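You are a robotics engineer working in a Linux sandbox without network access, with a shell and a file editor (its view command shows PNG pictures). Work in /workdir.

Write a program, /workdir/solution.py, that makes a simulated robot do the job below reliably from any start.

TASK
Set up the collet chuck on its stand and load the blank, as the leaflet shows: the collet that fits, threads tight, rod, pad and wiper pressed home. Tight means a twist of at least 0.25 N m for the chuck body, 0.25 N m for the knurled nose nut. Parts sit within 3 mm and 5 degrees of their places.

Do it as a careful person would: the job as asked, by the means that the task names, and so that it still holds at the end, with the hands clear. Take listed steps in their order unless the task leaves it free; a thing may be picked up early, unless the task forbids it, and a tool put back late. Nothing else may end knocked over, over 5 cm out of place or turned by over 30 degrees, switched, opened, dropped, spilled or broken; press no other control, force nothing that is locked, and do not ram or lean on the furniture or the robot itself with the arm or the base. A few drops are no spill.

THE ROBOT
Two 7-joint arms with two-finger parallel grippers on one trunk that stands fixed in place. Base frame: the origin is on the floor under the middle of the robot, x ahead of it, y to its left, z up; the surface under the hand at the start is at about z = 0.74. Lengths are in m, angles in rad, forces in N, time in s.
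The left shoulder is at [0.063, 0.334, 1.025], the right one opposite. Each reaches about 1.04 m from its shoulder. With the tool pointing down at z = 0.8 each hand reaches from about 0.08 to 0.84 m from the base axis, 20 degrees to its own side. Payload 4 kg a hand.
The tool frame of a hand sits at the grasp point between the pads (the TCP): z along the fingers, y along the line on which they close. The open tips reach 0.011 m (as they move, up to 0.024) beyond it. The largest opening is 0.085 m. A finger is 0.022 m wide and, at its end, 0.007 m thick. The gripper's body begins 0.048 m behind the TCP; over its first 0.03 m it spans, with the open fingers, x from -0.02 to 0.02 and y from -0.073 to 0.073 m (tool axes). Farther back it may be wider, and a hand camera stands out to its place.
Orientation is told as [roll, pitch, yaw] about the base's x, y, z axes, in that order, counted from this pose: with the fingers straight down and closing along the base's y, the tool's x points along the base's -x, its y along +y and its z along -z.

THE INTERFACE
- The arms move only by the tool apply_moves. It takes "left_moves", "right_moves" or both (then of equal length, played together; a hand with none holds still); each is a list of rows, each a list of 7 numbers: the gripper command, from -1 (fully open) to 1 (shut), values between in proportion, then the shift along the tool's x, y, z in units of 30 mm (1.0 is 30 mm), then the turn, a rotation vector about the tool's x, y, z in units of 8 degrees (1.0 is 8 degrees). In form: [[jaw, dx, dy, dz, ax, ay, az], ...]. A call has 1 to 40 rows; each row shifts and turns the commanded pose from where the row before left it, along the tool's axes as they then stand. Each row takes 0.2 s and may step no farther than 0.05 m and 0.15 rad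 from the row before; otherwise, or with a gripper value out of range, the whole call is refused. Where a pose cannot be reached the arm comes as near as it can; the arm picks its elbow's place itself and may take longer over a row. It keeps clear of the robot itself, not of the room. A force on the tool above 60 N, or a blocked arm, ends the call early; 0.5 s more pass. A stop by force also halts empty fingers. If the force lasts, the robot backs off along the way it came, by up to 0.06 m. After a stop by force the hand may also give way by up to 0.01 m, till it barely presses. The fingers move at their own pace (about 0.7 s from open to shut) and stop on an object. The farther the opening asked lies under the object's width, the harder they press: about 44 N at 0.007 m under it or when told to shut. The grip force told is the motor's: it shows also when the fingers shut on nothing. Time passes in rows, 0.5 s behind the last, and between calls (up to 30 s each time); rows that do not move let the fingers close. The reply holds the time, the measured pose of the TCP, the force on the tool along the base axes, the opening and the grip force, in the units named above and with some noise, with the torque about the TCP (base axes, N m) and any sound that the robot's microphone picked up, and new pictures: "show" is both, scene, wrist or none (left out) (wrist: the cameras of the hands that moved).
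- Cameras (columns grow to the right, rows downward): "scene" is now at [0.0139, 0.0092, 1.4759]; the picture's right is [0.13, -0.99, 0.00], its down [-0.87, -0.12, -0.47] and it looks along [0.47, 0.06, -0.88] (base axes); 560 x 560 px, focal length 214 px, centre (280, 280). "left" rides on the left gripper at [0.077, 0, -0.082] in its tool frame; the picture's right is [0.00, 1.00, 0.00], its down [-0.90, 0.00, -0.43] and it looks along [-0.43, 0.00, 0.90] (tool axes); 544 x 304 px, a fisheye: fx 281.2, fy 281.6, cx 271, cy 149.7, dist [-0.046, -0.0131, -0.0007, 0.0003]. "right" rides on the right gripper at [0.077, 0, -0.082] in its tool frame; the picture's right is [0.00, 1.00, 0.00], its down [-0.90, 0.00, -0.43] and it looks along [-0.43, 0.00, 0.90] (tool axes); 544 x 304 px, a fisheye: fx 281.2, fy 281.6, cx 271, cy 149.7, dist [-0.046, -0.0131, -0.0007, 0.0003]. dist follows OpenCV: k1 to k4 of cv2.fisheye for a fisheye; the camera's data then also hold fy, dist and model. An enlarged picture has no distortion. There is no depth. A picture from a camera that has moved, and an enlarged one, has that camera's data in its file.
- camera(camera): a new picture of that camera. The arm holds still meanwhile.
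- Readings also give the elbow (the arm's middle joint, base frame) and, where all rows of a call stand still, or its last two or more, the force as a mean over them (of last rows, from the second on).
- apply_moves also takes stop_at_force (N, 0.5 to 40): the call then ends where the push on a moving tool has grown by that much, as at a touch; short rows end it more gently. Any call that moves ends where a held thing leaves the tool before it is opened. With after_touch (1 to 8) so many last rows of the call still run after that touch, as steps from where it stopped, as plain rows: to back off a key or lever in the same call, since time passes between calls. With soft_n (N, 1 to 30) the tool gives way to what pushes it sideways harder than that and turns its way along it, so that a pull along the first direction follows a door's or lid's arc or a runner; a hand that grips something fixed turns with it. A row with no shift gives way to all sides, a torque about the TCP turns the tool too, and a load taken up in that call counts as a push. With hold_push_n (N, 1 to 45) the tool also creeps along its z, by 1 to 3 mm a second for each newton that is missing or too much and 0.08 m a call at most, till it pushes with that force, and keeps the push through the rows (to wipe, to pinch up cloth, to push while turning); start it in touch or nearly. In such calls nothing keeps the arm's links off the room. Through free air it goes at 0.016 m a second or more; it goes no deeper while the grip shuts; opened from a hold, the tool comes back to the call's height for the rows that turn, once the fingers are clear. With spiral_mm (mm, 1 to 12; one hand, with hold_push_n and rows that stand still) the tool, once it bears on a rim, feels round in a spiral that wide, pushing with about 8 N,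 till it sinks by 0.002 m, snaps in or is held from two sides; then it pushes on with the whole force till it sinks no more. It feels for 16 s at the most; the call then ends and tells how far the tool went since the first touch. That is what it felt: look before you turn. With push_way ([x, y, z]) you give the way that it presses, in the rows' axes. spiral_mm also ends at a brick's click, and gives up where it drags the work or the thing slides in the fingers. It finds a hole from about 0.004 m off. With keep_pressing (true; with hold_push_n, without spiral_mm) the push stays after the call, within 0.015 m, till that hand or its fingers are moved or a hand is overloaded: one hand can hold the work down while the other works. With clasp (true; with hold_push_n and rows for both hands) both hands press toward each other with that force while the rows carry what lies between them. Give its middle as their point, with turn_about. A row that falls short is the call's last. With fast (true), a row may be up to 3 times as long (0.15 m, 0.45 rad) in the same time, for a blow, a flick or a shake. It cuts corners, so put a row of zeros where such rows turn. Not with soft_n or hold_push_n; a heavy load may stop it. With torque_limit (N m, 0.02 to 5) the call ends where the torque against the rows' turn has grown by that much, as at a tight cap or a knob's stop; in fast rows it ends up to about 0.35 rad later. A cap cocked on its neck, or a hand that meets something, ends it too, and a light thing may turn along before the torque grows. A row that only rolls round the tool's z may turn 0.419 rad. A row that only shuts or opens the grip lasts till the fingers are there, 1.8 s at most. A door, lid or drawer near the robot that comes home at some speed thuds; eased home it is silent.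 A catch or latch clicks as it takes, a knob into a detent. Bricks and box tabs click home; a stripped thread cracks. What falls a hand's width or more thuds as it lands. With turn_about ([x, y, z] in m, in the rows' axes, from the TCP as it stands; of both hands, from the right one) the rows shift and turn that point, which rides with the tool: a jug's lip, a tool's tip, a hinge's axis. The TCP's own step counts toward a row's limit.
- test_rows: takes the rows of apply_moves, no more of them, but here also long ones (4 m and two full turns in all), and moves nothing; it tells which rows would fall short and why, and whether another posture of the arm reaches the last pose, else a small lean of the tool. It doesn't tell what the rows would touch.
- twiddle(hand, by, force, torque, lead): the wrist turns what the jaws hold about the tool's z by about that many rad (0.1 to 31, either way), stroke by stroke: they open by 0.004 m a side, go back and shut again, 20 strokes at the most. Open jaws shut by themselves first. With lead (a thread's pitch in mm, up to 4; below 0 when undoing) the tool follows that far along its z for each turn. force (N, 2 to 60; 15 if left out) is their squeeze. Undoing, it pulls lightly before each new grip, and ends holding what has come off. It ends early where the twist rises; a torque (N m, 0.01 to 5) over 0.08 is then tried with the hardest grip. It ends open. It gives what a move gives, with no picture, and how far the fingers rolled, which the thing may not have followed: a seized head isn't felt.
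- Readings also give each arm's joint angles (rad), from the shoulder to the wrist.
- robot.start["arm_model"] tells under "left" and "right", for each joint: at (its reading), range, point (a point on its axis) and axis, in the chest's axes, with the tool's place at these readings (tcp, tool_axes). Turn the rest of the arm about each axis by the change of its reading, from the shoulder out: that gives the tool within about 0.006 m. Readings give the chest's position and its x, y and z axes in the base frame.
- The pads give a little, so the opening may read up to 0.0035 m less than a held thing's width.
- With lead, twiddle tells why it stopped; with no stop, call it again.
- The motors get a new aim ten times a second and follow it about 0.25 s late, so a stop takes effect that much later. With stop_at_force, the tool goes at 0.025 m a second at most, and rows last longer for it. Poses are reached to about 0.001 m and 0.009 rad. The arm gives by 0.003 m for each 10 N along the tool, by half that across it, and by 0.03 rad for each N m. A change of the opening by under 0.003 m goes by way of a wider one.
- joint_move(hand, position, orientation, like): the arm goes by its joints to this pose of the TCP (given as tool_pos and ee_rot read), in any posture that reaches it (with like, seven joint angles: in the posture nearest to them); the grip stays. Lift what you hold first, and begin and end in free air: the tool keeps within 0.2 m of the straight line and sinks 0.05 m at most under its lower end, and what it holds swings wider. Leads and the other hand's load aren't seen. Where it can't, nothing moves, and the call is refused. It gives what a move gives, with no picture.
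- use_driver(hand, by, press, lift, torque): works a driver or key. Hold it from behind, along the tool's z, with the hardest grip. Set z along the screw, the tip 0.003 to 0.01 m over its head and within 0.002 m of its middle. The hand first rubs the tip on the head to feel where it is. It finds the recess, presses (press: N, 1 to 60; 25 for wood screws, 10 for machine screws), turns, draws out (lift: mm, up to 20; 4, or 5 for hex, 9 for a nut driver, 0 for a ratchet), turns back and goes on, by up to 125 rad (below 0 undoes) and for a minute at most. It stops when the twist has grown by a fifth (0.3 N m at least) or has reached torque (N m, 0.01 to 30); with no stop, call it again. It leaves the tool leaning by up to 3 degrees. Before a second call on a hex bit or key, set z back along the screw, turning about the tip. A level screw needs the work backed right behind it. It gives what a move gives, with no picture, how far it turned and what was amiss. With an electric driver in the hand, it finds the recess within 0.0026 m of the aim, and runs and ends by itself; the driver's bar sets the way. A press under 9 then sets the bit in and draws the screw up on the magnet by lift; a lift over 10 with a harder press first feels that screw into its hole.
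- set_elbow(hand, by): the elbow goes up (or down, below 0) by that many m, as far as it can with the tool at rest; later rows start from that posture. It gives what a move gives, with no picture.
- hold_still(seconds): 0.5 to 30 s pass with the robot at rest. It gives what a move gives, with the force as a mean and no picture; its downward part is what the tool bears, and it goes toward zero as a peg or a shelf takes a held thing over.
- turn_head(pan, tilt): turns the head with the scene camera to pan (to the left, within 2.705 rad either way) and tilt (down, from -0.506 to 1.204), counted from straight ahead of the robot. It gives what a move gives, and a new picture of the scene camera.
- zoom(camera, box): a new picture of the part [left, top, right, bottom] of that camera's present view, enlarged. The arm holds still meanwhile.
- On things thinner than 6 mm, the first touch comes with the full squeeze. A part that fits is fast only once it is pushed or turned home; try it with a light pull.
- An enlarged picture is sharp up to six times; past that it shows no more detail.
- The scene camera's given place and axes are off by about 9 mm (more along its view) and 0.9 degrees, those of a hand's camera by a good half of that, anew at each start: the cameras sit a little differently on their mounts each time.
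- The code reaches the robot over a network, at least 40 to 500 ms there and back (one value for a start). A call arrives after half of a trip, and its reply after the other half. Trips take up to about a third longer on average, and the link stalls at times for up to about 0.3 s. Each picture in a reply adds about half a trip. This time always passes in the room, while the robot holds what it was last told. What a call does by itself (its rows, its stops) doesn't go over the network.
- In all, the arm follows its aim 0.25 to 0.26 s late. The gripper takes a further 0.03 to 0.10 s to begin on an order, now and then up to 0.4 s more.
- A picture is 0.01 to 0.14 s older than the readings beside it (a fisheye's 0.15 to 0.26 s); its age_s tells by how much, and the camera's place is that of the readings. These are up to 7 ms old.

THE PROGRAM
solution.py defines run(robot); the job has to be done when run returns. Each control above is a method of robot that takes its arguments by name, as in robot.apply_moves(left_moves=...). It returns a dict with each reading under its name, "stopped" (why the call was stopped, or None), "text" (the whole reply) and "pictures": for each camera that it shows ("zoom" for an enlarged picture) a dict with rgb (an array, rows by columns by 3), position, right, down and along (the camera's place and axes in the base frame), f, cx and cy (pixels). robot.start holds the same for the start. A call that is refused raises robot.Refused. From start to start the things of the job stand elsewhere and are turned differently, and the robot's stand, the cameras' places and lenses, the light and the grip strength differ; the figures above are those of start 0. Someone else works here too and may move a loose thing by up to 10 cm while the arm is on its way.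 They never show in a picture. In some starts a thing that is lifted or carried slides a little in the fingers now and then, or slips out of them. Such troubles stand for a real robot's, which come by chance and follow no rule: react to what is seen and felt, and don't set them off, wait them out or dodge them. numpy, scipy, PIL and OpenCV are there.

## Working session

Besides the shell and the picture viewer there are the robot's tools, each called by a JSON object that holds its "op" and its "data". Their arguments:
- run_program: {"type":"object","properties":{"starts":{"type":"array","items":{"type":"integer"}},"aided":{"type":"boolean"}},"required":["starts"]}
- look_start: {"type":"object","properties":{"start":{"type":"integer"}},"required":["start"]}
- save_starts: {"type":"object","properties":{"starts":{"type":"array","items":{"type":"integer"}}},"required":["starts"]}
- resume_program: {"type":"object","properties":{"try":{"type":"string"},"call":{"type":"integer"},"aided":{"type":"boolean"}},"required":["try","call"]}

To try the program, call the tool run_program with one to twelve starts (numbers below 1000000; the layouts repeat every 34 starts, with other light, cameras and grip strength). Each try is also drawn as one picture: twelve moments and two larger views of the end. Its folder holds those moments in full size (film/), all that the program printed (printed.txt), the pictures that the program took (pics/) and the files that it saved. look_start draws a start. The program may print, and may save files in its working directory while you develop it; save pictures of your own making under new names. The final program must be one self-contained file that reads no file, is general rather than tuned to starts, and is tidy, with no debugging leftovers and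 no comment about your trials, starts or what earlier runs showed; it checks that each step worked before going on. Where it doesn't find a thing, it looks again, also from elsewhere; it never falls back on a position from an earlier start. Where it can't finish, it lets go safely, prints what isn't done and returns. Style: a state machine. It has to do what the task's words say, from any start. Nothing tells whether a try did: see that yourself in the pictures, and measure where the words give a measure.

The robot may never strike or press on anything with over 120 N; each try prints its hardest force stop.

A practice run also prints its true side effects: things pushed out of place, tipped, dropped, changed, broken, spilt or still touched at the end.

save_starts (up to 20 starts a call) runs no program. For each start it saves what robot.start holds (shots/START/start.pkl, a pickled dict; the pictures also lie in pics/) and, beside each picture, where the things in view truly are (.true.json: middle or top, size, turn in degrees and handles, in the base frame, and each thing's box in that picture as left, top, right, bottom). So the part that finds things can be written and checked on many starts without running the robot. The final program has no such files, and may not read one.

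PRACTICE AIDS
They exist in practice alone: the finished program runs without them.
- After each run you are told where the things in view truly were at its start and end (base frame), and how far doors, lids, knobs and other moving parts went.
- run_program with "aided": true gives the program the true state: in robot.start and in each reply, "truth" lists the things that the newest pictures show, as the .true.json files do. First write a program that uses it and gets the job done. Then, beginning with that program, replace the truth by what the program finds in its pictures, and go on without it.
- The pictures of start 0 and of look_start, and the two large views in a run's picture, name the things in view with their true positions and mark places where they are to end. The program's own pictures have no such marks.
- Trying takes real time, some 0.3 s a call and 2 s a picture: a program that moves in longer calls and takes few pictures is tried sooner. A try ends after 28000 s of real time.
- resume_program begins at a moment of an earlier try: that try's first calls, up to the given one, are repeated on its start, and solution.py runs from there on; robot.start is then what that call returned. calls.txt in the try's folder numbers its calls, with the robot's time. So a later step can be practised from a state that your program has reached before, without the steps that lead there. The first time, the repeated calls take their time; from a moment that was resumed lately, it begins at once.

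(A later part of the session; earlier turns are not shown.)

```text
green band collet right 0.0 [-1.9  1.5  0.8] [-0.131, 0.848, -0.929, 1.452, 0.702, 1.196, 1.388] [0.3672, -0.3805, 1.3066] 58.4
orange wiper ring right 0.0 [ 0.4 -1.6  1. ] [-0.524, 0.66, -0.958, 1.819, 0.637, 1.002, 1.325] [0.2745, -0.4693, 1.3585] 60.3
slim sleeve blank right 0.0 [2.9 0.4 0.2] [-0.112, 1.204, -0.773, 0.447, 0.71, 1.614, 1.749] [0.4498, -0.3804, 1.1797] 63.0
park right [-1.449, 0.307, -0.922, 1.712, 0.262, 1.258, 1.881] [0.0647, -0.4515, 1.428]

start 4: the program ran to its end; ended at 76 s after 49 calls; force stops 0; side effects: none; picture: runs/008_start4/film.png
truly, at the start (base frame, m): blue spacer ring middle [0.426, 0.193, 0.745], turned 1.0 degrees; red band collet middle [0.586, -0.217, 0.761], turned -172.0 degrees; slim sleeve blank middle [0.645, -0.225, 0.775], turned -97.0 degrees; bronze thrust ring middle [0.693, 0.077, 0.744], turned -22.0 degrees; stop rod middle [0.709, 0.462, 0.762], turned -71.0 degrees; brass stop pad middle [0.654, 0.208, 0.747], turned -175.0 degrees; chuck body middle [0.757, 0.355, 0.771], turned 157.0 degrees; knurled nose nut middle [0.655, -0.087, 0.758], turned -61.0 degrees; orange wiper ring middle [0.494, -0.091, 0.747], turned -35.0 degrees; green band collet middle [0.56, -0.11, 0.761], turned -90.0 degrees; stop rod holder middle [0.56, 0.23, 0.749], turned -90.0 degrees
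truly, at the end (base frame, m): blue spacer ring middle [0.426, 0.193, 0.745], turned 1.0 degrees; red band collet middle [0.586, -0.217, 0.761], turned -172.0 degrees; slim sleeve blank middle [0.645, -0.225, 0.775], turned -97.0 degrees; bronze thrust ring middle [0.693, 0.077, 0.744], turned -22.0 degrees; stop rod middle [0.709, 0.462, 0.762], turned -71.0 degrees; brass stop pad middle [0.654, 0.208, 0.747], turned -175.0 degrees; chuck body middle [0.757, 0.355, 0.771], turned 157.0 degrees; knurled nose nut middle [0.655, -0.087, 0.758], turned -61.0 degrees; orange wiper ring middle [0.494, -0.091, 0.747], turned -35.0 degrees
park left [-1.621, 0.396, -1.204, 1.721, 0.387, 1.297, 1.756] [0.0463, 0.4849, 1.4168]
park right [-0.45, 0.178, 0.358, 1.761, -0.065, 1.216, 2.222] [0.1246, -0.3663, 1.4391]
stand left 0.0 [ 0.6  0.1 -0.9] [0.07, 0.942, -1.091, 1.059, 0.806, 1.529, 1.955] [0.3958, 0.3122, 1.2765] 15.3
stand left 0.0 [ 0.6 -0.9  2.3] [0.103, 1.0, -0.876, 1.119, 0.728, 1.321, 1.119] [0.4119, 0.301, 1.2583] 18.3
stand left 0.0 [-0.7  0.9 -0.4] [0.15, 0.944, -0.717, 1.147, 0.597, 1.246, 0.276] [0.3949, 0.2876, 1.2769] 21.2
stand left 0.3 [ 0.5 -0.3  0.7] [-0.127, 0.885, -1.072, 1.628, 1.075, 0.934, 1.634] [0.3784, 0.3778, 1.2946] 25.8
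bronze thrust ring left 0.0 [-0.6 -1.3 -1. ] [0.187, 1.169, -0.915, 0.634, 0.813, 1.553, 1.649] [0.4373, 0.2678, 1.1961] 28.8
blue spacer ring left 0.0 [1.  3.7 0.6] [-0.354, 0.672, -1.122, 1.93, 0.724, 1.014, 1.204] [0.2975, 0.4276, 1.3594] 31.8
brass stop pad left 0.0 [-1.5 -0.   0.1] [-0.157, 1.007, -0.944, 1.107, 0.771, 1.367, 1.471] [0.4059, 0.3931, 1.2543] 34.6
chuck body left 0.0 [ 0.  -0.5  0.4] [-0.169, 1.206, -0.869, 0.482, 0.799, 1.606, 1.721] [0.4449, 0.4031, 1.1799] 37.1
stop rod left 0.0 [ 0.1 -0.8  0.6] [-0.426, 1.107, -0.857, 0.766, 0.744, 1.492, 1.614] [0.3981, 0.4904, 1.2182] 39.3
park left [-1.611, 0.4, -1.197, 1.731, 0.391, 1.279, 1.752] [0.0443, 0.4886, 1.417]
stand right 0.0 [-0.1 -1.3  1.4] [0.572, 0.918, -0.236, 0.703, 0.187, 1.531, 2.354] [0.3444, -0.1519, 1.2784] 48.5
stand right 0.0 [-0.2  0.7 -2.2] [0.606, 1.016, -0.073, 0.78, 0.066, 1.351, 1.524] [0.3593, -0.1307, 1.2474] 51.5
stand right 0.0 [-0.9  0.3  0.9] [0.661, 1.002, 0.089, 0.798, -0.073, 1.344, 0.681] [0.3446, -0.1145, 1.2487] 54.5
stand right 0.3 [ 0.1 -0.4 -0.4] [0.44, 0.752, -0.325, 1.407, 0.33, 0.726, 2.213] [0.3221, -0.2124, 1.3326] 59.0
knurled nose nut right 0.0 [-0.5 -0.2  1.5] [0.349, 0.93, -0.152, 0.913, 0.127, 1.311, 1.862] [0.3773, -0.2183, 1.2768] 62.2
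orange wiper ring right 0.0 [-0.1  0.3 -2.2] [0.408, 0.6, -0.195, 1.597, 0.141, 0.955, 1.81] [0.2806, -0.243, 1.3728] 64.5
green band collet right 0.0 [ 1.1 -1.5 -1. ] [0.339, 0.703, -0.171, 1.389, 0.127, 1.063, 1.831] [0.3181, -0.2447, 1.3463] 66.5
red band collet right 0.0 [-1.7  1.5  1.5] [0.157, 0.675, -0.136, 1.431, 0.094, 1.042, 1.852] [0.3189, -0.2931, 1.354] 68.7
slim sleeve blank right 0.0 [ 1.8 -1.7  0.3] [0.147, 0.803, -0.098, 1.175, 0.075, 1.168, 1.881] [0.3612, -0.2931, 1.318] 70.6
park right [-0.6, 0.173, 0.19, 1.761, -0.037, 1.208, 2.201] [0.1178, -0.375, 1.4358]

start 5: the program ran to its end; ended at 66 s after 49 calls; force stops 0; side effects: none; picture: runs/008_start5/film.png
truly, at the start (base frame, m): blue spacer ring middle [0.426, 0.028, 0.745], turned 124.0 degrees; red band collet middle [0.478, -0.074, 0.761], turned -143.0 degrees; slim sleeve blank middle [0.402, -0.098, 0.775], turned 164.0 degrees; bronze thrust ring middle [0.663, 0.184, 0.744], turned 85.0 degrees; stop rod middle [0.621, 0.13, 0.762], turned 121.0 degrees; brass stop pad middle [0.589, 0.008, 0.747], turned -58.0 degrees; chuck body middle [0.668, 0.347, 0.771], turned 19.0 degrees; knurled nose nut middle [0.706, -0.22, 0.758], turned 64.0 degrees; orange wiper ring middle [0.651, -0.39, 0.747], turned 116.0 degrees; green band collet middle [0.56, -0.26, 0.761], turned -90.0 degrees; stop rod holder middle [0.56, 0.08, 0.749], turned -90.0 degrees
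truly, at the end (base frame, m): blue spacer ring middle [0.426, 0.028, 0.745], turned 124.0 degrees; red band collet middle [0.478, -0.074, 0.761], turned -143.0 degrees; slim sleeve blank middle [0.402, -0.098, 0.775], turned 164.0 degrees; bronze thrust ring middle [0.663, 0.184, 0.744], turned 85.0 degrees; stop rod middle [0.621, 0.13, 0.762], turned 121.0 degrees; brass stop pad middle [0.589, 0.008, 0.747], turned -58.0 degrees; chuck body middle [0.668, 0.347, 0.771], turned 19.0 degrees; knurled nose nut middle [0.706, -0.22, 0.758], turned 64.0 degrees; orange wiper ring middle [0.651, -0.39, 0.747], turned 116.0 degrees; tee-handle hex key middle [0.59, 0.815, 0.795], turned 0.0 degrees; key holder middle [0.59, 0.815, 0.762], turned -90.0 degrees
park left [-0.747, 0.171, 0.01, 1.759, -0.003, 1.211, 2.176] [0.1089, 0.3807, 1.4392]
park right [-0.892, 0.178, -0.171, 1.759, 0.033, 1.204, 2.117] [0.1035, -0.3914, 1.4406]
stand left 0.0 [-1.4  0.9 -0.4] [0.564, 1.025, -0.524, 0.543, 0.442, 1.637, 2.29] [0.3672, 0.1439, 1.2466] 13.8
stand left 0.0 [1.3 0.6 1.2] [0.564, 1.105, -0.374, 0.623, 0.333, 1.454, 1.429] [0.3769, 0.1354, 1.2168] 16.4
stand left 0.0 [ 0.4 -0.7  0.1] [0.599, 1.08, -0.229, 0.651, 0.201, 1.419, 0.574] [0.3675, 0.1251, 1.2274] 19.0
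stand left 0.3 [ 0.4  0.6 -0.1] [0.356, 0.846, -0.595, 1.321, 0.618, 0.836, 2.037] [0.3558, 0.227, 1.3075] 23.2
brass stop pad left 0.0 [-0.5  0.2 -1.1] [0.361, 0.913, -0.489, 1.044, 0.398, 1.272, 1.698] [0.3741, 0.2185, 1.2808] 25.8
blue spacer ring left 0.0 [-0.2  0.8  1.7] [0.354, 0.62, -0.569, 1.658, 0.393, 0.979, 1.576] [0.2894, 0.2506, 1.3683] 27.7
stop rod left 0.0 [ 0.8 -0.8 -4.3] [0.15, 0.857, -0.454, 1.162, 0.361, 1.201, 1.695] [0.3738, 0.2912, 1.3013] 29.9
bronze thrust ring left 0.0 [ 0.5 -0.2  1.1] [0.077, 0.906, -0.429, 1.03, 0.347, 1.274, 1.733] [0.3879, 0.3091, 1.2858] 31.5
chuck body left 0.0 [-1.6 -0.5  0.8] [-0.183, 0.853, -0.38, 1.124, 0.304, 1.208, 1.735] [0.3706, 0.3933, 1.3026] 33.7
park left [-0.944, 0.187, -0.234, 1.731, 0.052, 1.23, 2.122] [0.1012, 0.3956, 1.4386]
stand right 0.0 [-0.1 -1.1  3.3] [0.14, 0.775, -0.649, 1.115, 0.44, 1.386, 2.149] [0.352, -0.2982, 1.33] 41.9
stand right 0.0 [ 0.8 -0.4  0.1] [0.223, 0.846, -0.403, 1.206, 0.332, 1.148, 1.332] [0.369, -0.2657, 1.3051] 44.4
stand right 0.0 [ 0.1 -1.2  0.5] [0.323, 0.817, -0.188, 1.211, 0.152, 1.127, 0.552] [0.3514, -0.2378, 1.3126] 47.0
stand right 0.3 [-0.   1.1 -1.3] [0.028, 0.675, -0.614, 1.686, 0.644, 0.66, 1.92] [0.3195, -0.3312, 1.3573] 51.2
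red band collet right 0.0 [-2.4 -0.9  0.5] [0.215, 0.654, -0.588, 1.606, 0.414, 1.012, 1.573] [0.3103, -0.2808, 1.3602] 53.4
slim sleeve blank right 0.0 [ 2.4 -0.3  0.2] [0.176, 0.522, -0.635, 1.859, 0.391, 0.885, 1.539] [0.2628, -0.3012, 1.389] 55.0
knurled nose nut right 0.0 [-0.1  0.1 -2. ] [0.035, 1.004, -0.45, 0.834, 0.386, 1.372, 1.749] [0.4134, -0.327, 1.2523] 57.8
green band collet right 0.0 [-1.9  1.5  0.4] [-0.14, 0.663, -0.499, 1.553, 0.344, 1.014, 1.641] [0.3137, -0.3716, 1.3582] 59.8
orange wiper ring right 0.0 [ 3.3 -0.3  2.5] [-0.276, 0.838, -0.412, 1.162, 0.325, 1.197, 1.717] [0.3592, -0.4215, 1.3059] 61.9
park right [-0.998, 0.188, -0.297, 1.731, 0.061, 1.227, 2.094] [0.0989, -0.3951, 1.4409]

start 6: the program ran to its end; ended at 61 s after 49 calls; force stops 0; side effects: none; picture: runs/008_start6/film.png
truly, at the start (base frame, m): blue spacer ring middle [0.689, 0.075, 0.745], turned 16.0 degrees; red band collet middle [0.51, -0.067, 0.761], turned -115.0 degrees; slim sleeve blank middle [0.571, -0.139, 0.775], turned -55.0 degrees; bronze thrust ring middle [0.834, 0.333, 0.744], turned -104.0 degrees; stop rod middle [0.865, 0.258, 0.762], turned 6.0 degrees; brass stop pad middle [0.536, 0.13, 0.747], turned 72.0 degrees; chuck body middle [0.636, 0.262, 0.771], turned 82.0 degrees; knurled nose nut middle [0.741, -0.31, 0.758], turned 105.0 degrees; orange wiper ring middle [0.727, -0.14, 0.747], turned 143.0 degrees; green band collet middle [0.61, -0.21, 0.761], turned -90.0 degrees; stop rod holder middle [0.61, 0.13, 0.749], turned -90.0 degrees
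truly, at the end (base frame, m): blue spacer ring middle [0.689, 0.075, 0.745], turned 16.0 degrees; red band collet middle [0.51, -0.067, 0.761], turned -115.0 degrees; slim sleeve blank middle [0.571, -0.139, 0.775], turned -55.0 degrees; bronze thrust ring middle [0.834, 0.333, 0.744], turned -104.0 degrees; stop rod middle [0.865, 0.258, 0.762], turned 6.0 degrees; brass stop pad middle [0.536, 0.13, 0.747], turned 72.0 degrees; chuck body middle [0.636, 0.262, 0.771], turned 82.0 degrees; knurled nose nut middle [0.741, -0.31, 0.758], turned 105.0 degrees; orange wiper ring middle [0.727, -0.14, 0.747], turned 143.0 degrees
park left [1.356, -0.667, 1.482, 1.773, 0.661, 1.464, 1.417] [0.0185, 0.5821, 1.3576]
park right [-1.093, 0.199, -0.412, 1.744, 0.079, 1.215, 2.063] [0.0927, -0.4046, 1.4385]
stand left 0.0 [-53.8 114.9   7.6] [3.06, -1.096, 1.613, 1.145, 1.117, 1.724, 1.614] [0.4296, 0.3494, 1.224] 14.0
stand left 0.0 [-72.6 111.9  96.4] [3.06, -1.122, 1.567, 1.145, 1.157, 1.752, 1.592] [0.4358, 0.3506, 1.2145] 15.1
stand left 0.0 [-70.7 112.   95.6] [3.063, -1.124, 1.571, 1.138, 1.159, 1.751, 1.58] [0.4356, 0.3469, 1.2136] 16.9
stand left 0.3 [-40.   85.9  77.1] [3.061, -1.11, 1.63, 1.173, 1.147, 1.655, 1.606] [0.4346, 0.3482, 1.2186] 17.9
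blue spacer ring left 0.0 [-92.3  -2.9  66.8] [3.061, -1.098, 1.663, 1.162, 1.122, 1.63, 1.607] [0.4324, 0.3505, 1.2221] 19.0
brass stop pad left 0.0 [-0.5  1.   0.3] [2.878, -1.094, 1.709, 1.543, 1.086, 1.464, 1.119] [0.4215, 0.4161, 1.225] 20.6
stop rod left 0.24 [ 0.2 -2.   0.7] [3.042, -1.316, 1.817, 0.447, 1.297, 1.468, 1.691] [0.4665, 0.3583, 1.1353] 23.5
chuck body left 0.0 [-0.1  2.  -1.9] [2.705, -1.15, 1.754, 1.293, 1.122, 1.518, 1.241] [0.4121, 0.4798, 1.2013] 25.8
bronze thrust ring left 0.15 [ 1.2 -2.2  0.4] [2.971, -1.312, 1.827, 0.394, 1.265, 1.573, 1.724] [0.4645, 0.3852, 1.1405] 28.0
park left [1.447, -0.902, 1.262, 1.775, 0.852, 1.681, 1.166] [0.0289, 0.6536, 1.2902]
stand right 0.0 [ 0.3 -5.4 -0.9] [0.246, 0.97, -0.742, 0.752, 0.59, 1.574, 2.182] [0.3981, -0.2548, 1.2654] 37.1
stand right 0.0 [-1.5  3.5  0. ] [0.279, 1.04, -0.548, 0.833, 0.476, 1.367, 1.326] [0.407, -0.2342, 1.2422] 39.5
stand right 0.0 [-1.4  1.2  0. ] [0.323, 1.009, -0.396, 0.848, 0.346, 1.333, 0.482] [0.3941, -0.2216, 1.2516] 42.0
stand right 0.3 [ 0.3 -0.1  0.1] [0.052, 0.843, -0.756, 1.429, 0.777, 0.846, 1.899] [0.3704, -0.3221, 1.3094] 46.0
red band collet right 0.0 [-0.7 -1.  -0.1] [0.14, 0.759, -0.735, 1.491, 0.546, 1.1, 1.494] [0.3464, -0.2965, 1.3301] 48.2
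slim sleeve blank right 0.0 [-0.   0.4  0.5] [0.014, 0.799, -0.688, 1.379, 0.517, 1.148, 1.539] [0.3593, -0.3345, 1.3221] 49.9
orange wiper ring right 0.0 [-0.3 -0.1 -0.2] [0.166, 1.148, -0.599, 0.536, 0.538, 1.538, 1.77] [0.4372, -0.2724, 1.2002] 51.8
green band collet right 0.0 [-0.7 -0.2 -0.3] [-0.094, 0.827, -0.661, 1.307, 0.518, 1.182, 1.562] [0.3636, -0.3673, 1.3122] 53.7
knurled nose nut right 0.0 [0.7 0.6 2. ] [-0.096, 1.107, -0.572, 0.62, 0.506, 1.503, 1.749] [0.4336, -0.3706, 1.2171] 55.6
park right [-1.218, 0.211, -0.56, 1.754, 0.115, 1.208, 2.035] [0.0818, -0.4127, 1.4363]

start 7: the program ran to its end; ended at 66 s after 49 calls; force stops 0; side effects: none; picture: runs/008_start7/film.png
truly, at the start (base frame, m): blue spacer ring middle [0.479, 0.046, 0.745], turned 7.0 degrees; red band collet middle [0.78, -0.252, 0.761], turned 20.0 degrees; slim sleeve blank middle [0.776, -0.333, 0.775], turned -125.0 degrees; bronze thrust ring middle [0.628, 0.494, 0.744], turned 129.0 degrees; stop rod middle [0.722, 0.016, 0.762], turned 101.0 degrees; brass stop pad middle [0.689, 0.24, 0.747], turned 153.0 degrees; chuck body middle [0.745, 0.521, 0.771], turned -168.0 degrees; knurled nose nut middle [0.523, -0.276, 0.758], turned 71.0 degrees; orange wiper ring middle [0.723, -0.149, 0.747], turned 44.0 degrees; stop rod holder middle [0.61, 0.23, 0.749], turned -90.0 degrees; green band collet middle [0.61, -0.11, 0.761], turned -90.0 degrees
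truly, at the end (base frame, m): blue spacer ring middle [0.479, 0.046, 0.745], turned 7.0 degrees; red band collet middle [0.78, -0.252, 0.761], turned 20.0 degrees; slim sleeve blank middle [0.776, -0.333, 0.775], turned -125.0 degrees; bronze thrust ring middle [0.628, 0.494, 0.744], turned 129.0 degrees; stop rod middle [0.722, 0.016, 0.762], turned 101.0 degrees; brass stop pad middle [0.689, 0.24, 0.747], turned 153.0 degrees; chuck body middle [0.745, 0.521, 0.771], turned -168.0 degrees; knurled nose nut middle [0.523, -0.276, 0.758], turned 71.0 degrees; orange wiper ring middle [0.723, -0.149, 0.747], turned 44.0 degrees
park left [-0.709, 0.175, 0.052, 1.754, -0.01, 1.213, 2.187] [0.1136, 0.3823, 1.4385]
park right [-0.967, 0.19, -0.251, 1.742, 0.052, 1.215, 2.108] [0.0977, -0.3967, 1.44]
stand left 0.0 [-0.9 -2.1 -0.8] [0.304, 0.89, -0.433, 0.812, 0.335, 1.492, 2.267] [0.371, 0.2363, 1.2915] 12.5
stand left 0.0 [0.7 0.2 1. ] [0.339, 0.972, -0.246, 0.888, 0.209, 1.306, 1.45] [0.3895, 0.2193, 1.2652] 14.8
stand left 0.0 [-0.7  0.2 -0.1] [0.407, 0.951, -0.061, 0.911, 0.051, 1.278, 0.62] [0.3771, 0.2039, 1.2687] 17.2
stand left 0.3 [ 0.2  0.3 -0.1] [0.161, 0.744, -0.463, 1.475, 0.487, 0.723, 2.093] [0.3392, 0.2905, 1.3386] 21.2
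blue spacer ring left 0.0 [-0.1 -0.5  0.2] [0.353, 0.654, -0.436, 1.546, 0.304, 1.007, 1.67] [0.299, 0.246, 1.3595] 23.1
brass stop pad left 0.0 [-1.1  2.6  0.2] [0.037, 0.923, -0.305, 0.962, 0.253, 1.293, 1.794] [0.3949, 0.3238, 1.2812] 25.5
bronze thrust ring left 0.0 [1.4 0.5 1.2] [-0.361, 0.805, -0.211, 1.183, 0.169, 1.169, 1.819] [0.3406, 0.4445, 1.3206] 27.8
chuck body left 0.0 [ 0.7 -2.9 -0.4] [-0.278, 1.194, -0.185, 0.346, 0.173, 1.604, 1.887] [0.436, 0.4419, 1.1794] 29.7
park left [-0.881, 0.187, -0.15, 1.74, 0.031, 1.218, 2.149] [0.1037, 0.3932, 1.4383]
stand right 0.03 [2.9 3.8 2.5] [0.511, 1.101, -0.62, 0.372, 0.553, 1.7, 2.307] [0.3876, -0.1553, 1.2196] 39.6
stand right 0.0 [-2.  -0.5  0.3] [0.501, 1.197, -0.497, 0.435, 0.464, 1.555, 1.431] [0.4047, -0.1471, 1.1808] 41.9
stand right 0.0 [ 1.2 -1.4 -0.6] [0.522, 1.208, -0.387, 0.389, 0.361, 1.574, 0.571] [0.4036, -0.1381, 1.1743] 44.3
stand right 0.3 [-0.3  1.2 -0.9] [0.241, 0.941, -0.754, 1.211, 0.773, 0.946, 1.97] [0.3901, -0.2553, 1.2747] 48.2
stop rod right 0.12 [ 0.  -0.2  0. ] [0.365, 1.164, -0.642, 0.522, 0.604, 1.428, 1.761] [0.4222, -0.1998, 1.1934] 50.4
green band collet right 0.0 [-0.8  2.1 -0.8] [0.103, 0.888, -0.66, 1.18, 0.531, 1.237, 1.58] [0.3831, -0.3016, 1.2931] 52.2
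orange wiper ring right 0.0 [0.6 0.7 0.1] [0.143, 1.126, -0.597, 0.588, 0.531, 1.511, 1.759] [0.4386, -0.281, 1.2095] 53.9
red band collet right 0.06 [-0.5 -1.  -1.3] [0.016, 1.166, -0.559, 0.487, 0.52, 1.497, 1.789] [0.4441, -0.3301, 1.1929] 55.5
knurled nose nut right 0.0 [ 0.5 -1.3  2.8] [-0.3, 0.637, -0.693, 1.679, 0.469, 0.998, 1.503] [0.2936, -0.4064, 1.3642] 57.9
slim sleeve blank right 0.03 [0.7 2.5 0.2] [-0.073, 1.192, -0.552, 0.41, 0.515, 1.566, 1.808] [0.4463, -0.3657, 1.1838] 60.3
park right [-1.187, 0.216, -0.522, 1.73, 0.11, 1.225, 2.044] [0.0871, -0.4106, 1.4366]

start 8: the program ran to its end; ended at 62 s after 49 calls; force stops 0; side effects: none; picture: runs/008_start8/film.png
truly, at the start (base frame, m): blue spacer ring middle [0.769, 0.196, 0.745], turned 176.0 degrees; red band collet middle [0.727, -0.163, 0.761], turned 131.0 degrees; slim sleeve blank middle [0.715, -0.232, 0.775], turned 71.0 degrees; bronze thrust ring middle [0.632, 0.214, 0.744], turned 148.0 degrees; stop rod middle [0.611, 0.022, 0.762], turned -114.0 degrees; brass stop pad middle [0.609, 0.295, 0.747], turned -36.0 degrees; chuck body middle [0.718, 0.314, 0.771], turned 138.0 degrees; knurled nose nut middle [0.428, -0.046, 0.758], turned -39.0 degrees; orange wiper ring middle [0.599, -0.281, 0.747], turned 75.0 degrees; green band collet middle [0.61, -0.21, 0.761], turned -90.0 degrees; stop rod holder middle [0.61, 0.13, 0.749], turned -90.0 degrees
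truly, at the end (base frame, m): blue spacer ring middle [0.769, 0.196, 0.745], turned 176.0 degrees; red band collet middle [0.727, -0.163, 0.761], turned 131.0 degrees; slim sleeve blank middle [0.715, -0.232, 0.775], turned 71.0 degrees; bronze thrust ring middle [0.632, 0.214, 0.744], turned 148.0 degrees; stop rod middle [0.611, 0.022, 0.762], turned -114.0 degrees; brass stop pad middle [0.609, 0.295, 0.747], turned -36.0 degrees; chuck body middle [0.718, 0.314, 0.771], turned 138.0 degrees; knurled nose nut middle [0.428, -0.046, 0.758], turned -39.0 degrees; orange wiper ring middle [0.599, -0.281, 0.747], turned 75.0 degrees
park left [-1.37, 0.26, -0.773, 1.73, 0.187, 1.232, 1.974] [0.0714, 0.4335, 1.4324]
park right [-1.157, 0.206, -0.492, 1.744, 0.103, 1.213, 2.046] [0.0909, -0.4081, 1.4358]
stand left 0.0 [-0.3 -1.8 -4.7] [0.461, 1.131, -0.838, 0.389, 0.754, 1.742, 2.262] [0.3999, 0.1696, 1.2077] 12.6
stand left 0.0 [-1.4  1.7  3. ] [0.403, 1.192, -0.764, 0.529, 0.695, 1.55, 1.342] [0.4224, 0.1835, 1.1851] 14.9
stand left 0.0 [ 0.2  0.3 -0.7] [0.433, 1.18, -0.63, 0.524, 0.581, 1.529, 0.478] [0.414, 0.1702, 1.1887] 17.2
stand left 0.3 [ 0.  -1.5  0.5] [0.127, 0.991, -0.962, 1.267, 0.977, 1.011, 1.847] [0.4106, 0.2946, 1.2581] 21.2
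stop rod left 0.0 [-0.5  0.6 -1.5] [0.209, 1.045, -0.894, 0.969, 0.749, 1.41, 1.541] [0.4169, 0.2585, 1.2369] 23.3
blue spacer ring left 0.06 [0.7 2.5 1.7] [0.049, 1.183, -0.792, 0.511, 0.735, 1.522, 1.731] [0.448, 0.3179, 1.1852] 25.4
bronze thrust ring left 0.0 [ 0.5 -2.1  1.3] [-0.164, 0.937, -0.869, 1.203, 0.691, 1.297, 1.471] [0.3891, 0.3938, 1.276] 27.2
brass stop pad left 0.0 [0.3 0.7 0.4] [-0.358, 0.874, -0.888, 1.363, 0.691, 1.22, 1.429] [0.3535, 0.4469, 1.2971] 28.7
chuck body left 0.0 [-1.1 -1.1  0.3] [-0.206, 1.079, -0.813, 0.817, 0.702, 1.452, 1.618] [0.4165, 0.414, 1.2298] 30.4
park left [-1.546, 0.323, -1.037, 1.744, 0.295, 1.241, 1.861] [0.0548, 0.4586, 1.4265]
stand right 0.0 [-0.3 -1.5  0. ] [0.25, 0.972, -0.749, 0.75, 0.595, 1.574, 2.175] [0.3935, -0.2507, 1.2672] 39.4
stand right 0.0 [ 0.5  1.6 -0.7] [0.265, 1.054, -0.592, 0.822, 0.513, 1.381, 1.319] [0.412, -0.2439, 1.2362] 41.8
stand right 0.0 [0.2 0.1 0.5] [0.316, 1.014, -0.412, 0.84, 0.354, 1.34, 0.478] [0.3999, -0.2249, 1.2463] 44.1
stand right 0.3 [-0.8  0.7  0. ] [0.044, 0.848, -0.78, 1.44, 0.815, 0.848, 1.869] [0.3726, -0.3235, 1.3057] 48.0
knurled nose nut right 0.0 [ 0.6 -2.1  0.7] [0.169, 0.681, -0.817, 1.686, 0.562, 1.026, 1.429] [0.3166, -0.2919, 1.3566] 50.0
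red band collet right 0.0 [-0.5  1.5 -3.9] [0.122, 1.136, -0.618, 0.585, 0.553, 1.515, 1.744] [0.4363, -0.2885, 1.2052] 52.6
green band collet right 0.0 [-2.5 -0.6  1.8] [-0.115, 0.822, -0.688, 1.326, 0.531, 1.171, 1.548] [0.3674, -0.3724, 1.3141] 54.3
slim sleeve blank right 0.0 [1.9 1.1 0.9] [-0.017, 1.061, -0.621, 0.754, 0.539, 1.445, 1.702] [0.4247, -0.3445, 1.2328] 55.8
orange wiper ring right 0.0 [-0.3 -3.1  0.4] [-0.258, 0.784, -0.679, 1.405, 0.513, 1.131, 1.543] [0.3435, -0.4127, 1.324] 57.6
park right [-1.213, 0.211, -0.555, 1.747, 0.115, 1.218, 2.033] [0.087, -0.4095, 1.4343]

start 9: the program ran to its end; ended at 70 s after 49 calls; force stops 0; side effects: none; picture: runs/008_start9/film.png
truly, at the start (base frame, m): blue spacer ring middle [0.453, 0.409, 0.745], turned -140.0 degrees; red band collet middle [0.588, -0.238, 0.761], turned 4.0 degrees; slim sleeve blank middle [0.725, -0.374, 0.775], turned -164.0 degrees; bronze thrust ring middle [0.446, 0.094, 0.744], turned -19.0 degrees; stop rod middle [0.698, 0.024, 0.762], turned 159.0 degrees; brass stop pad middle [0.494, 0.017, 0.747], turned -95.0 degrees; chuck body middle [0.662, 0.176, 0.771], turned -30.0 degrees; knurled nose nut middle [0.464, -0.188, 0.758], turned -95.0 degrees; orange wiper ring middle [0.684, -0.072, 0.747], turned 100.0 degrees; green band collet middle [0.56, -0.16, 0.761], turned -90.0 degrees; stop rod holder middle [0.56, 0.18, 0.749], turned -90.0 degrees
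truly, at the end (base frame, m): blue spacer ring middle [0.453, 0.409, 0.745], turned -140.0 degrees; red band collet middle [0.588, -0.238, 0.761], turned 4.0 degrees; slim sleeve blank middle [0.725, -0.374, 0.775], turned -164.0 degrees; bronze thrust ring middle [0.446, 0.094, 0.744], turned -19.0 degrees; stop rod middle [0.698, 0.024, 0.762], turned 159.0 degrees; brass stop pad middle [0.494, 0.017, 0.747], turned -95.0 degrees; chuck body middle [0.662, 0.176, 0.771], turned -30.0 degrees; knurled nose nut middle [0.464, -0.188, 0.758], turned -95.0 degrees; orange wiper ring middle [0.684, -0.072, 0.747], turned 100.0 degrees
park left [-0.689, 0.173, 0.072, 1.752, -0.014, 1.215, 2.182] [0.1109, 0.3814, 1.4399]
park right [-1.3, 0.237, -0.677, 1.733, 0.155, 1.225, 1.993] [0.0761, -0.4238, 1.4411]
stand left 0.0 [-1.3  1.8  0.3] [0.361, 0.831, -0.478, 0.946, 0.346, 1.435, 2.241] [0.3531, 0.2236, 1.3101] 13.7
stand left 0.0 [-0.8 -2.3 -0.1] [0.431, 0.918, -0.264, 1.014, 0.225, 1.237, 1.415] [0.3641, 0.1969, 1.2803] 16.4
stand left 0.0 [-0.2  0.7  0.2] [0.504, 0.895, -0.072, 1.031, 0.058, 1.215, 0.618] [0.3496, 0.178, 1.2901] 19.1
stand left 0.3 [-0.3 -0.5 -0.4] [0.248, 0.707, -0.48, 1.559, 0.513, 0.684, 2.051] [0.3249, 0.2707, 1.3456] 23.3
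brass stop pad left 0.0 [0.  0.6 0.2] [0.401, 0.71, -0.428, 1.436, 0.314, 1.061, 1.686] [0.313, 0.2274, 1.3454] 25.6
stop rod left 0.03 [1.9 0.6 0.4] [0.394, 1.143, -0.346, 0.48, 0.319, 1.522, 1.841] [0.4157, 0.1879, 1.2025] 28.0
bronze thrust ring left 0.0 [-1.1 -0.6 -3.3] [0.288, 0.55, -0.426, 1.751, 0.278, 0.895, 1.662] [0.2681, 0.2725, 1.3877] 30.8
chuck body left 0.0 [-0.5 -2.4  2.2] [0.141, 0.892, -0.321, 1.025, 0.264, 1.267, 1.773] [0.3836, 0.2912, 1.2922] 33.5
blue spacer ring left 0.0 [ 1.7  2.6 -2. ] [-0.354, 0.433, -0.244, 1.911, 0.138, 0.813, 1.794] [0.2212, 0.3936, 1.4058] 36.3
park left [-0.799, 0.185, -0.051, 1.752, 0.003, 1.204, 2.175] [0.1096, 0.3904, 1.4406]
stand right 0.0 [-1.   2.2  3.4] [0.293, 0.958, -0.897, 0.855, 0.695, 1.564, 2.087] [0.3882, -0.2381, 1.271] 44.2
stand right 0.0 [-0.7 -2.  -1.9] [0.29, 1.023, -0.721, 0.967, 0.614, 1.332, 1.23] [0.4025, -0.232, 1.2466] 46.9
stand right 0.0 [0.3 1.4 0.4] [0.37, 0.99, -0.522, 0.935, 0.449, 1.316, 0.414] [0.3889, -0.2065, 1.2593] 49.6
stand right 0.3 [-0.  -0.   0.3] [0.068, 0.866, -0.911, 1.51, 0.93, 0.878, 1.773] [0.3759, -0.3138, 1.3024] 53.8
orange wiper ring right 0.0 [-0.6 -0.7 -1.2] [0.211, 1.121, -0.764, 0.684, 0.679, 1.503, 1.679] [0.4325, -0.2557, 1.2112] 56.5
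green band collet right 0.0 [-2.2  0.2  1.6] [-0.106, 0.81, -0.848, 1.459, 0.634, 1.155, 1.429] [0.3603, -0.366, 1.3176] 58.6
knurled nose nut right 0.0 [ 0.9  0.4 -0.4] [-0.216, 0.648, -0.899, 1.803, 0.597, 0.993, 1.361] [0.3032, -0.3909, 1.36] 60.6
red band collet right 0.0 [-1.1 -0.2 -0.5] [-0.241, 0.819, -0.82, 1.429, 0.62, 1.159, 1.459] [0.3531, -0.4126, 1.3156] 62.4
slim sleeve blank right 0.0 [ 0.2  0.7 -1.9] [-0.25, 1.082, -0.7, 0.752, 0.613, 1.454, 1.669] [0.4172, -0.4278, 1.2273] 64.8
park right [-1.408, 0.26, -0.824, 1.723, 0.206, 1.246, 1.941] [0.0679, -0.4343, 1.4328]

start 10: the program ran to its end; ended at 71 s after 49 calls; force stops 0; side effects: none; picture: runs/008_start10/film.png
truly, at the start (base frame, m): blue spacer ring middle [0.416, 0.03, 0.745], turned 21.0 degrees; red band collet middle [0.545, -0.425, 0.761], turned 110.0 degrees; slim sleeve blank middle [0.589, -0.32, 0.775], turned 122.0 degrees; bronze thrust ring middle [0.434, 0.344, 0.744], turned -114.0 degrees; stop rod middle [0.702, 0.104, 0.762], turned 138.0 degrees; brass stop pad middle [0.417, -0.058, 0.747], turned 9.0 degrees; chuck body middle [0.536, -0.133, 0.771], turned -26.0 degrees; knurled nose nut middle [0.683, -0.087, 0.758], turned -14.0 degrees; orange wiper ring middle [0.641, -0.248, 0.747], turned 141.0 degrees; stop rod holder middle [0.56, 0.13, 0.749], turned -90.0 degrees; green band collet middle [0.56, -0.21, 0.761], turned -90.0 degrees
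truly, at the end (base frame, m): blue spacer ring middle [0.416, 0.03, 0.745], turned 21.0 degrees; red band collet middle [0.545, -0.425, 0.761], turned 110.0 degrees; slim sleeve blank middle [0.589, -0.32, 0.775], turned 122.0 degrees; bronze thrust ring middle [0.434, 0.344, 0.744], turned -114.0 degrees; stop rod middle [0.702, 0.104, 0.762], turned 138.0 degrees; brass stop pad middle [0.417, -0.058, 0.747], turned 9.0 degrees; chuck body middle [0.536, -0.133, 0.771], turned -26.0 degrees; knurled nose nut middle [0.683, -0.087, 0.758], turned -14.0 degrees; orange wiper ring middle [0.641, -0.248, 0.747], turned 141.0 degrees; tee-handle hex key middle [0.59, 0.865, 0.795], turned 0.0 degrees
park left [-0.66, 0.175, 0.119, 1.749, -0.017, 1.218, 2.203] [0.1163, 0.38, 1.44]
park right [-1.395, 0.269, -0.81, 1.728, 0.206, 1.232, 1.941] [0.072, -0.4354, 1.4316]
stand left 0.0 [-1.  -4.3 -0.2] [0.482, 0.923, -0.459, 0.749, 0.36, 1.531, 2.264] [0.3615, 0.1801, 1.2808] 15.0
stand left 0.0 [4.5 0.7 2.4] [0.499, 0.995, -0.278, 0.843, 0.239, 1.325, 1.44] [0.3703, 0.1644, 1.2558] 17.7
stand left 0.0 [-1.8 -0.6 -0.9] [0.567, 0.972, -0.101, 0.873, 0.086, 1.3, 0.611] [0.3567, 0.1489, 1.2606] 20.5
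stand left 0.3 [0.9 0.1 0.2] [0.319, 0.761, -0.494, 1.449, 0.515, 0.742, 2.07] [0.3312, 0.2441, 1.3297] 24.9
blue spacer ring left 0.0 [ 2.3  1.  -2.6] [0.436, 0.583, -0.44, 1.689, 0.3, 0.937, 1.663] [0.2676, 0.2387, 1.3739] 27.3
stop rod left 0.0 [-0.5  0.3  0.8] [0.269, 1.063, -0.316, 0.656, 0.276, 1.45, 1.827] [0.4161, 0.237, 1.2297] 30.1
bronze thrust ring left 0.0 [-3.   1.4 -0.3] [-0.232, 0.377, -0.288, 2.002, 0.141, 0.785, 1.784] [0.2072, 0.3751, 1.4149] 33.3
park left [-0.738, 0.166, 0.002, 1.752, 0.0, 1.223, 2.164] [0.1082, 0.3794, 1.4395]
stand right 0.0 [-2.7  3.   2. ] [0.152, 0.916, -0.963, 1.009, 0.705, 1.51, 2.019] [0.3864, -0.2871, 1.2851] 41.4
stand right 0.0 [ 3.5 -1.3  1.3] [0.187, 0.984, -0.747, 1.066, 0.628, 1.306, 1.189] [0.4048, -0.27, 1.2593] 44.3
stand right 0.0 [ 0.1 -0.2  0.1] [0.244, 0.929, -0.572, 1.098, 0.475, 1.234, 0.361] [0.3833, -0.2544, 1.2788] 47.0
stand right 0.3 [-1. -0. -1.] [-0.033, 0.831, -0.934, 1.607, 0.963, 0.852, 1.714] [0.369, -0.348, 1.3153] 51.4
brass stop pad right 0.0 [ 1.3 -2.4  1.9] [0.072, 0.709, -0.962, 1.737, 0.653, 1.052, 1.328] [0.3309, -0.3203, 1.3504] 53.8
knurled nose nut right 0.0 [ 0.7 -2.6 -2.5] [0.162, 1.107, -0.796, 0.744, 0.698, 1.477, 1.655] [0.4292, -0.2779, 1.2186] 56.4
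chuck body right 0.0 [0.9 4.  4. ] [-0.052, 0.805, -0.876, 1.484, 0.651, 1.164, 1.395] [0.36, -0.3539, 1.3217] 58.6
green band collet right 0.0 [-0.6  3.3 -4.7] [-0.204, 0.799, -0.845, 1.508, 0.632, 1.126, 1.424] [0.3514, -0.3978, 1.322] 60.4
orange wiper ring right 0.0 [-2.5 -3.3  0.8] [-0.202, 0.908, -0.785, 1.211, 0.627, 1.264, 1.517] [0.3779, -0.4031, 1.287] 62.3
slim sleeve blank right 0.0 [-0.1 -0.5  1. ] [-0.394, 0.801, -0.808, 1.45, 0.609, 1.148, 1.456] [0.3327, -0.4505, 1.3194] 64.3
red band collet right 0.0 [ 1.4 -0.1 -0.5] [-0.628, 0.728, -0.777, 1.58, 0.559, 1.066, 1.463] [0.2783, -0.4999, 1.3414] 66.4
park right [-1.435, 0.258, -0.855, 1.735, 0.204, 1.243, 1.934] [0.062, -0.433, 1.434]

start 11: the program ran to its end; ended at 68 s after 49 calls; force stops 0; side effects: none; picture: runs/008_start11/film.png
truly, at the start (base frame, m): blue spacer ring middle [0.481, 0.284, 0.745], turned 79.0 degrees; red band collet middle [0.62, -0.123, 0.761], turned 87.0 degrees; slim sleeve blank middle [0.432, -0.216, 0.775], turned 81.0 degrees; bronze thrust ring middle [0.613, 0.411, 0.744], turned 153.0 degrees; stop rod middle [0.562, 0.079, 0.762], turned -31.0 degrees; brass stop pad middle [0.755, 0.057, 0.747], turned 130.0 degrees; chuck body middle [0.658, 0.307, 0.771], turned 22.0 degrees; knurled nose nut middle [0.661, -0.427, 0.758], turned 78.0 degrees; orange wiper ring middle [0.621, -0.266, 0.747], turned 140.0 degrees; stop rod holder middle [0.56, 0.18, 0.749], turned -90.0 degrees; green band collet middle [0.56, -0.16, 0.761], turned -90.0 degrees
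truly, at the end (base frame, m): blue spacer ring middle [0.481, 0.284, 0.745], turned 79.0 degrees; red band collet middle [0.62, -0.123, 0.761], turned 87.0 degrees; slim sleeve blank middle [0.432, -0.216, 0.775], turned 81.0 degrees; bronze thrust ring middle [0.613, 0.411, 0.744], turned 153.0 degrees; stop rod middle [0.562, 0.079, 0.762], turned -31.0 degrees; chuck body middle [0.658, 0.307, 0.771], turned 22.0 degrees; knurled nose nut middle [0.661, -0.427, 0.758], turned 78.0 degrees; orange wiper ring middle [0.621, -0.266, 0.747], turned 140.0 degrees
park left [-0.916, 0.18, -0.199, 1.752, 0.037, 1.211, 2.128] [0.102, 0.3905, 1.4394]
park right [-0.665, 0.173, 0.099, 1.756, -0.016, 1.215, 2.173] [0.1125, -0.3792, 1.436]
stand left 0.0 [-1.6  1.2  0.3] [0.302, 0.867, -0.665, 0.941, 0.494, 1.466, 2.164] [0.3673, 0.2441, 1.2996] 13.7
stand left 0.0 [ 0.5  0.  -0.1] [0.353, 0.946, -0.447, 1.005, 0.374, 1.264, 1.342] [0.3842, 0.2171, 1.2714] 16.3
stand left 0.0 [-0.5 -0.3  0.8] [0.435, 0.908, -0.244, 1.03, 0.208, 1.222, 0.525] [0.3604, 0.1959, 1.2883] 18.9
stand left 0.3 [ 0.4  0.3 -0.6] [0.148, 0.752, -0.653, 1.552, 0.677, 0.738, 1.932] [0.3431, 0.2923, 1.3363] 23.1
brass stop pad left 0.09 [-0.4  2.   0.5] [0.309, 1.199, -0.508, 0.387, 0.482, 1.513, 1.826] [0.433, 0.2183, 1.1803] 25.8
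stop rod left 0.0 [ 0.3 -2.5 -0.4] [0.201, 0.801, -0.565, 1.311, 0.44, 1.154, 1.602] [0.3524, 0.2795, 1.3182] 28.1
blue spacer ring left 0.0 [-1.2  2.6 -0.4] [-0.253, 0.513, -0.545, 1.843, 0.332, 0.873, 1.614] [0.2554, 0.3872, 1.3932] 30.3
chuck body left 0.0 [ 1.9 -0.9  0. ] [-0.148, 0.864, -0.461, 1.134, 0.37, 1.227, 1.693] [0.374, 0.3807, 1.3005] 32.5
bronze thrust ring left 0.0 [ 0.2 -0.3 -0.6] [-0.356, 0.764, -0.436, 1.333, 0.33, 1.114, 1.688] [0.3323, 0.4355, 1.3301] 35.0
park left [-1.035, 0.188, -0.335, 1.752, 0.063, 1.21, 2.107] [0.0938, 0.399, 1.4363]
stand right 0.0 [-1.4 -1.   0.9] [0.407, 0.859, -0.468, 0.883, 0.347, 1.463, 2.253] [0.3524, -0.2112, 1.3016] 44.0
stand right 0.0 [ 1.2 -1.1 -1.3] [0.459, 0.948, -0.264, 0.951, 0.227, 1.271, 1.429] [0.3681, -0.1845, 1.2684] 46.6
stand right 0.0 [0.7 1.3 1.9] [0.536, 0.925, -0.075, 0.965, 0.066, 1.25, 0.616] [0.3522, -0.1635, 1.2793] 49.2
stand right 0.3 [-0.4  0.2  0.8] [0.276, 0.728, -0.487, 1.511, 0.504, 0.714, 2.066] [0.3285, -0.2606, 1.3411] 53.4
red band collet right 0.0 [ 1.9 -0.8 -0.7] [0.202, 0.84, -0.356, 1.154, 0.278, 1.196, 1.752] [0.3651, -0.275, 1.3091] 56.0
green band collet right 0.0 [-1.4 -0.5 -0.2] [0.134, 0.681, -0.37, 1.475, 0.271, 1.03, 1.714] [0.3212, -0.304, 1.3538] 57.6
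slim sleeve blank right 0.0 [ 1.5  0.9 -0.6] [0.047, 0.426, -0.384, 1.943, 0.216, 0.815, 1.703] [0.2326, -0.3266, 1.4102] 59.6
orange wiper ring right 0.0 [-2.8 -0.9  0.1] [-0.028, 0.752, -0.3, 1.316, 0.222, 1.114, 1.766] [0.3456, -0.3421, 1.3301] 61.8
knurled nose nut right 0.0 [-0.3  0.5  1.1] [-0.243, 0.845, -0.232, 1.107, 0.188, 1.21, 1.806] [0.3631, -0.4115, 1.3039] 63.9
park right [-0.824, 0.173, -0.087, 1.759, 0.014, 1.206, 2.143] [0.1064, -0.3859, 1.4388]

start 12: the program ran to its end; ended at 58 s after 49 calls; force stops 0; side effects: none; picture: runs/008_start12/film.png
truly, at the start (base frame, m): blue spacer ring middle [0.654, 0.234, 0.745], turned 76.0 degrees; red band collet middle [0.558, -0.269, 0.761], turned -132.0 degrees; slim sleeve blank middle [0.67, -0.335, 0.775], turned -129.0 degrees; bronze thrust ring middle [0.72, 0.371, 0.744], turned -135.0 degrees; stop rod middle [0.526, 0.04, 0.762], turned -98.0 degrees; brass stop pad middle [0.522, 0.098, 0.747], turned 135.0 degrees; chuck body middle [0.801, 0.304, 0.771], turned -160.0 degrees; knurled nose nut middle [0.644, -0.111, 0.758], turned 20.0 degrees; orange wiper ring middle [0.442, -0.022, 0.747], turned 60.0 degrees; green band collet middle [0.56, -0.16, 0.761], turned -90.0 degrees; stop rod holder middle [0.56, 0.18, 0.749], turned -90.0 degrees
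truly, at the end (base frame, m): blue spacer ring middle [0.654, 0.234, 0.745], turned 76.0 degrees; red band collet middle [0.558, -0.269, 0.761], turned -132.0 degrees; slim sleeve blank middle [0.67, -0.335, 0.775], turned -129.0 degrees; bronze thrust ring middle [0.72, 0.371, 0.744], turned -135.0 degrees; stop rod middle [0.526, 0.04, 0.762], turned -98.0 degrees; brass stop pad middle [0.522, 0.098, 0.747], turned 135.0 degrees; chuck body middle [0.801, 0.304, 0.771], turned -160.0 degrees; knurled nose nut middle [0.644, -0.111, 0.758], turned 20.0 degrees; orange wiper ring middle [0.442, -0.022, 0.747], turned 60.0 degrees
park left [-1.316, 0.241, -0.7, 1.731, 0.157, 1.23, 2.004] [0.0751, 0.4265, 1.4325]
park right [-0.881, 0.18, -0.147, 1.752, 0.024, 1.211, 2.131] [0.1043, -0.3934, 1.4417]
stand left 0.0 [-0.2  4.5 -2.7] [0.225, 0.939, -0.915, 0.935, 0.693, 1.532, 2.063] [0.3898, 0.2621, 1.2754] 11.9
stand left 0.0 [ 2.  -3.3 -0.2] [0.262, 1.009, -0.721, 0.997, 0.613, 1.319, 1.213] [0.4064, 0.2436, 1.2526] 14.2
stand left 0.0 [-0.8  0.1 -0.6] [0.326, 0.955, -0.522, 1.018, 0.445, 1.269, 0.398] [0.387, 0.2253, 1.2679] 16.5
stand left 0.3 [0.7 1.1 0.1] [0.028, 0.85, -0.915, 1.545, 0.932, 0.867, 1.754] [0.3712, 0.3273, 1.3063] 20.4
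stop rod left 0.0 [-0.1 -1.5  0.1] [0.159, 0.862, -0.846, 1.358, 0.656, 1.215, 1.449] [0.3738, 0.29, 1.3006] 22.6
brass stop pad left 0.0 [-0.4  2.3 -0.6] [0.017, 0.792, -0.845, 1.503, 0.628, 1.133, 1.424] [0.3557, 0.3317, 1.325] 23.9
blue spacer ring left 0.0 [ 1.2 -1.4  0.6] [-0.138, 0.937, -0.742, 1.115, 0.595, 1.295, 1.566] [0.3916, 0.3822, 1.2755] 25.8
chuck body left 0.09 [-0.4  1.6  2.6] [-0.065, 1.197, -0.682, 0.433, 0.644, 1.508, 1.78] [0.4507, 0.3604, 1.1815] 27.6
bronze thrust ring left 0.0 [ 0.4 -0.8 -2.1] [-0.255, 1.061, -0.686, 0.796, 0.593, 1.426, 1.66] [0.4105, 0.4293, 1.2324] 29.1
park left [-1.393, 0.262, -0.817, 1.728, 0.204, 1.239, 1.96] [0.0723, 0.4352, 1.428]
stand right 0.0 [-0.8  1.7  1.2] [0.358, 0.904, -0.649, 0.853, 0.494, 1.513, 2.185] [0.3678, -0.2223, 1.2876] 37.3
stand right 0.0 [ 1.8 -0.4  0.6] [0.389, 0.97, -0.443, 0.948, 0.375, 1.29, 1.354] [0.3823, -0.2067, 1.266] 39.6
stand right 0.0 [-1.  -0.5 -0.6] [0.464, 0.935, -0.248, 0.976, 0.211, 1.25, 0.527] [0.3667, -0.1837, 1.2758] 41.9
stand right 0.3 [-0.3 -0.1  0.2] [0.19, 0.768, -0.648, 1.515, 0.679, 0.756, 1.943] [0.3465, -0.2782, 1.3319] 45.9
orange wiper ring right 0.0 [1.6 0.  1.9] [0.321, 0.67, -0.625, 1.588, 0.438, 1.028, 1.557] [0.3072, -0.2542, 1.357] 47.8
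knurled nose nut right 0.0 [-1.1 -1.2 -1.3] [0.166, 0.929, -0.508, 1.019, 0.412, 1.29, 1.689] [0.3902, -0.2793, 1.2801] 49.7
green band collet right 0.0 [ 0.3 -2.2 -2.5] [0.049, 0.721, -0.529, 1.464, 0.401, 1.065, 1.62] [0.3327, -0.3247, 1.3423] 51.1
red band collet right 0.0 [-0.2  1.8  0.3] [-0.155, 0.66, -0.497, 1.559, 0.344, 1.012, 1.632] [0.3117, -0.3746, 1.3589] 52.7
slim sleeve blank right 0.0 [0.5 2.4 0.8] [-0.176, 0.88, -0.433, 1.087, 0.349, 1.243, 1.716] [0.3785, -0.3899, 1.2953] 54.4
park right [-0.991, 0.19, -0.293, 1.744, 0.058, 1.215, 2.093] [0.0971, -0.3975, 1.4376]
```

```bash
cd /workdir
ls -ld --time-style=full-iso runs/008_start*/log.pkl | awk '{print $7,$9}' | sort | tr '\n' ' '; python3 - <<'E'
import pickle,numpy as np,cv2
out=[]
for s in (1,3,5,6,8,11):
    L=pickle.load(open(f'runs/008_start{s}/log.pkl','rb'))
    S=np.array(L[0]['truth']['stop rod holder']['centre'])+[.035,-.17,0]
    xs=S[0]+np.arange(.36,-.33,-.0015);ys=S[1]+np.arange(.6,-.6,-.0015)
    X=np.stack(np.broadcast_arrays(xs[:,None],ys[None],.74),-1); im=np.zeros(X.shape,np.uint8)
    for l in L:
        if l['tag']!='tile': continue
        p=l['pic'];v=(X-p['position'])@np.array([p['right'],p['down'],p['along']]).T
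        u=(v[...,:2]/v[...,2:]*p['f']+[p['cx'],p['cy']]).astype(np.float32); ok=(u>0).all(-1)&(u<np.array(p['rgb'].shape[1::-1])-1).all(-1)
        im[ok]=cv2.remap(p['rgb'],u[...,0],u[...,1],1)[ok]
    out.append(im[:460,:800])
cv2.imwrite('pics/m1.png',np.vstack([np.hstack(out[i:i+2]) for i in (0,2,4)])[...,::-1])
E
```

```text
14:10:12.537147049 runs/008_start2/log.pkl 14:10:13.365147084 runs/008_start5/log.pkl 14:10:14.423212839 runs/008_start6/log.pkl 14:10:19.593147347 runs/008_start11/log.pkl 14:11:04.265149231 runs/008_start12/log.pkl 14:11:08.229149398 runs/008_start7/log.pkl 14:11:10.513149494 runs/008_start9/log.pkl 14:11:14.301149654 runs/008_start3/log.pkl 14:11:35.509150549 runs/008_start8/log.pkl 14:11:38.737150685 runs/008_start1/log.pkl 14:11:41.301150793 runs/008_start10/log.pkl 14:11:43.097150869 runs/008_start4/log.pkl 
```

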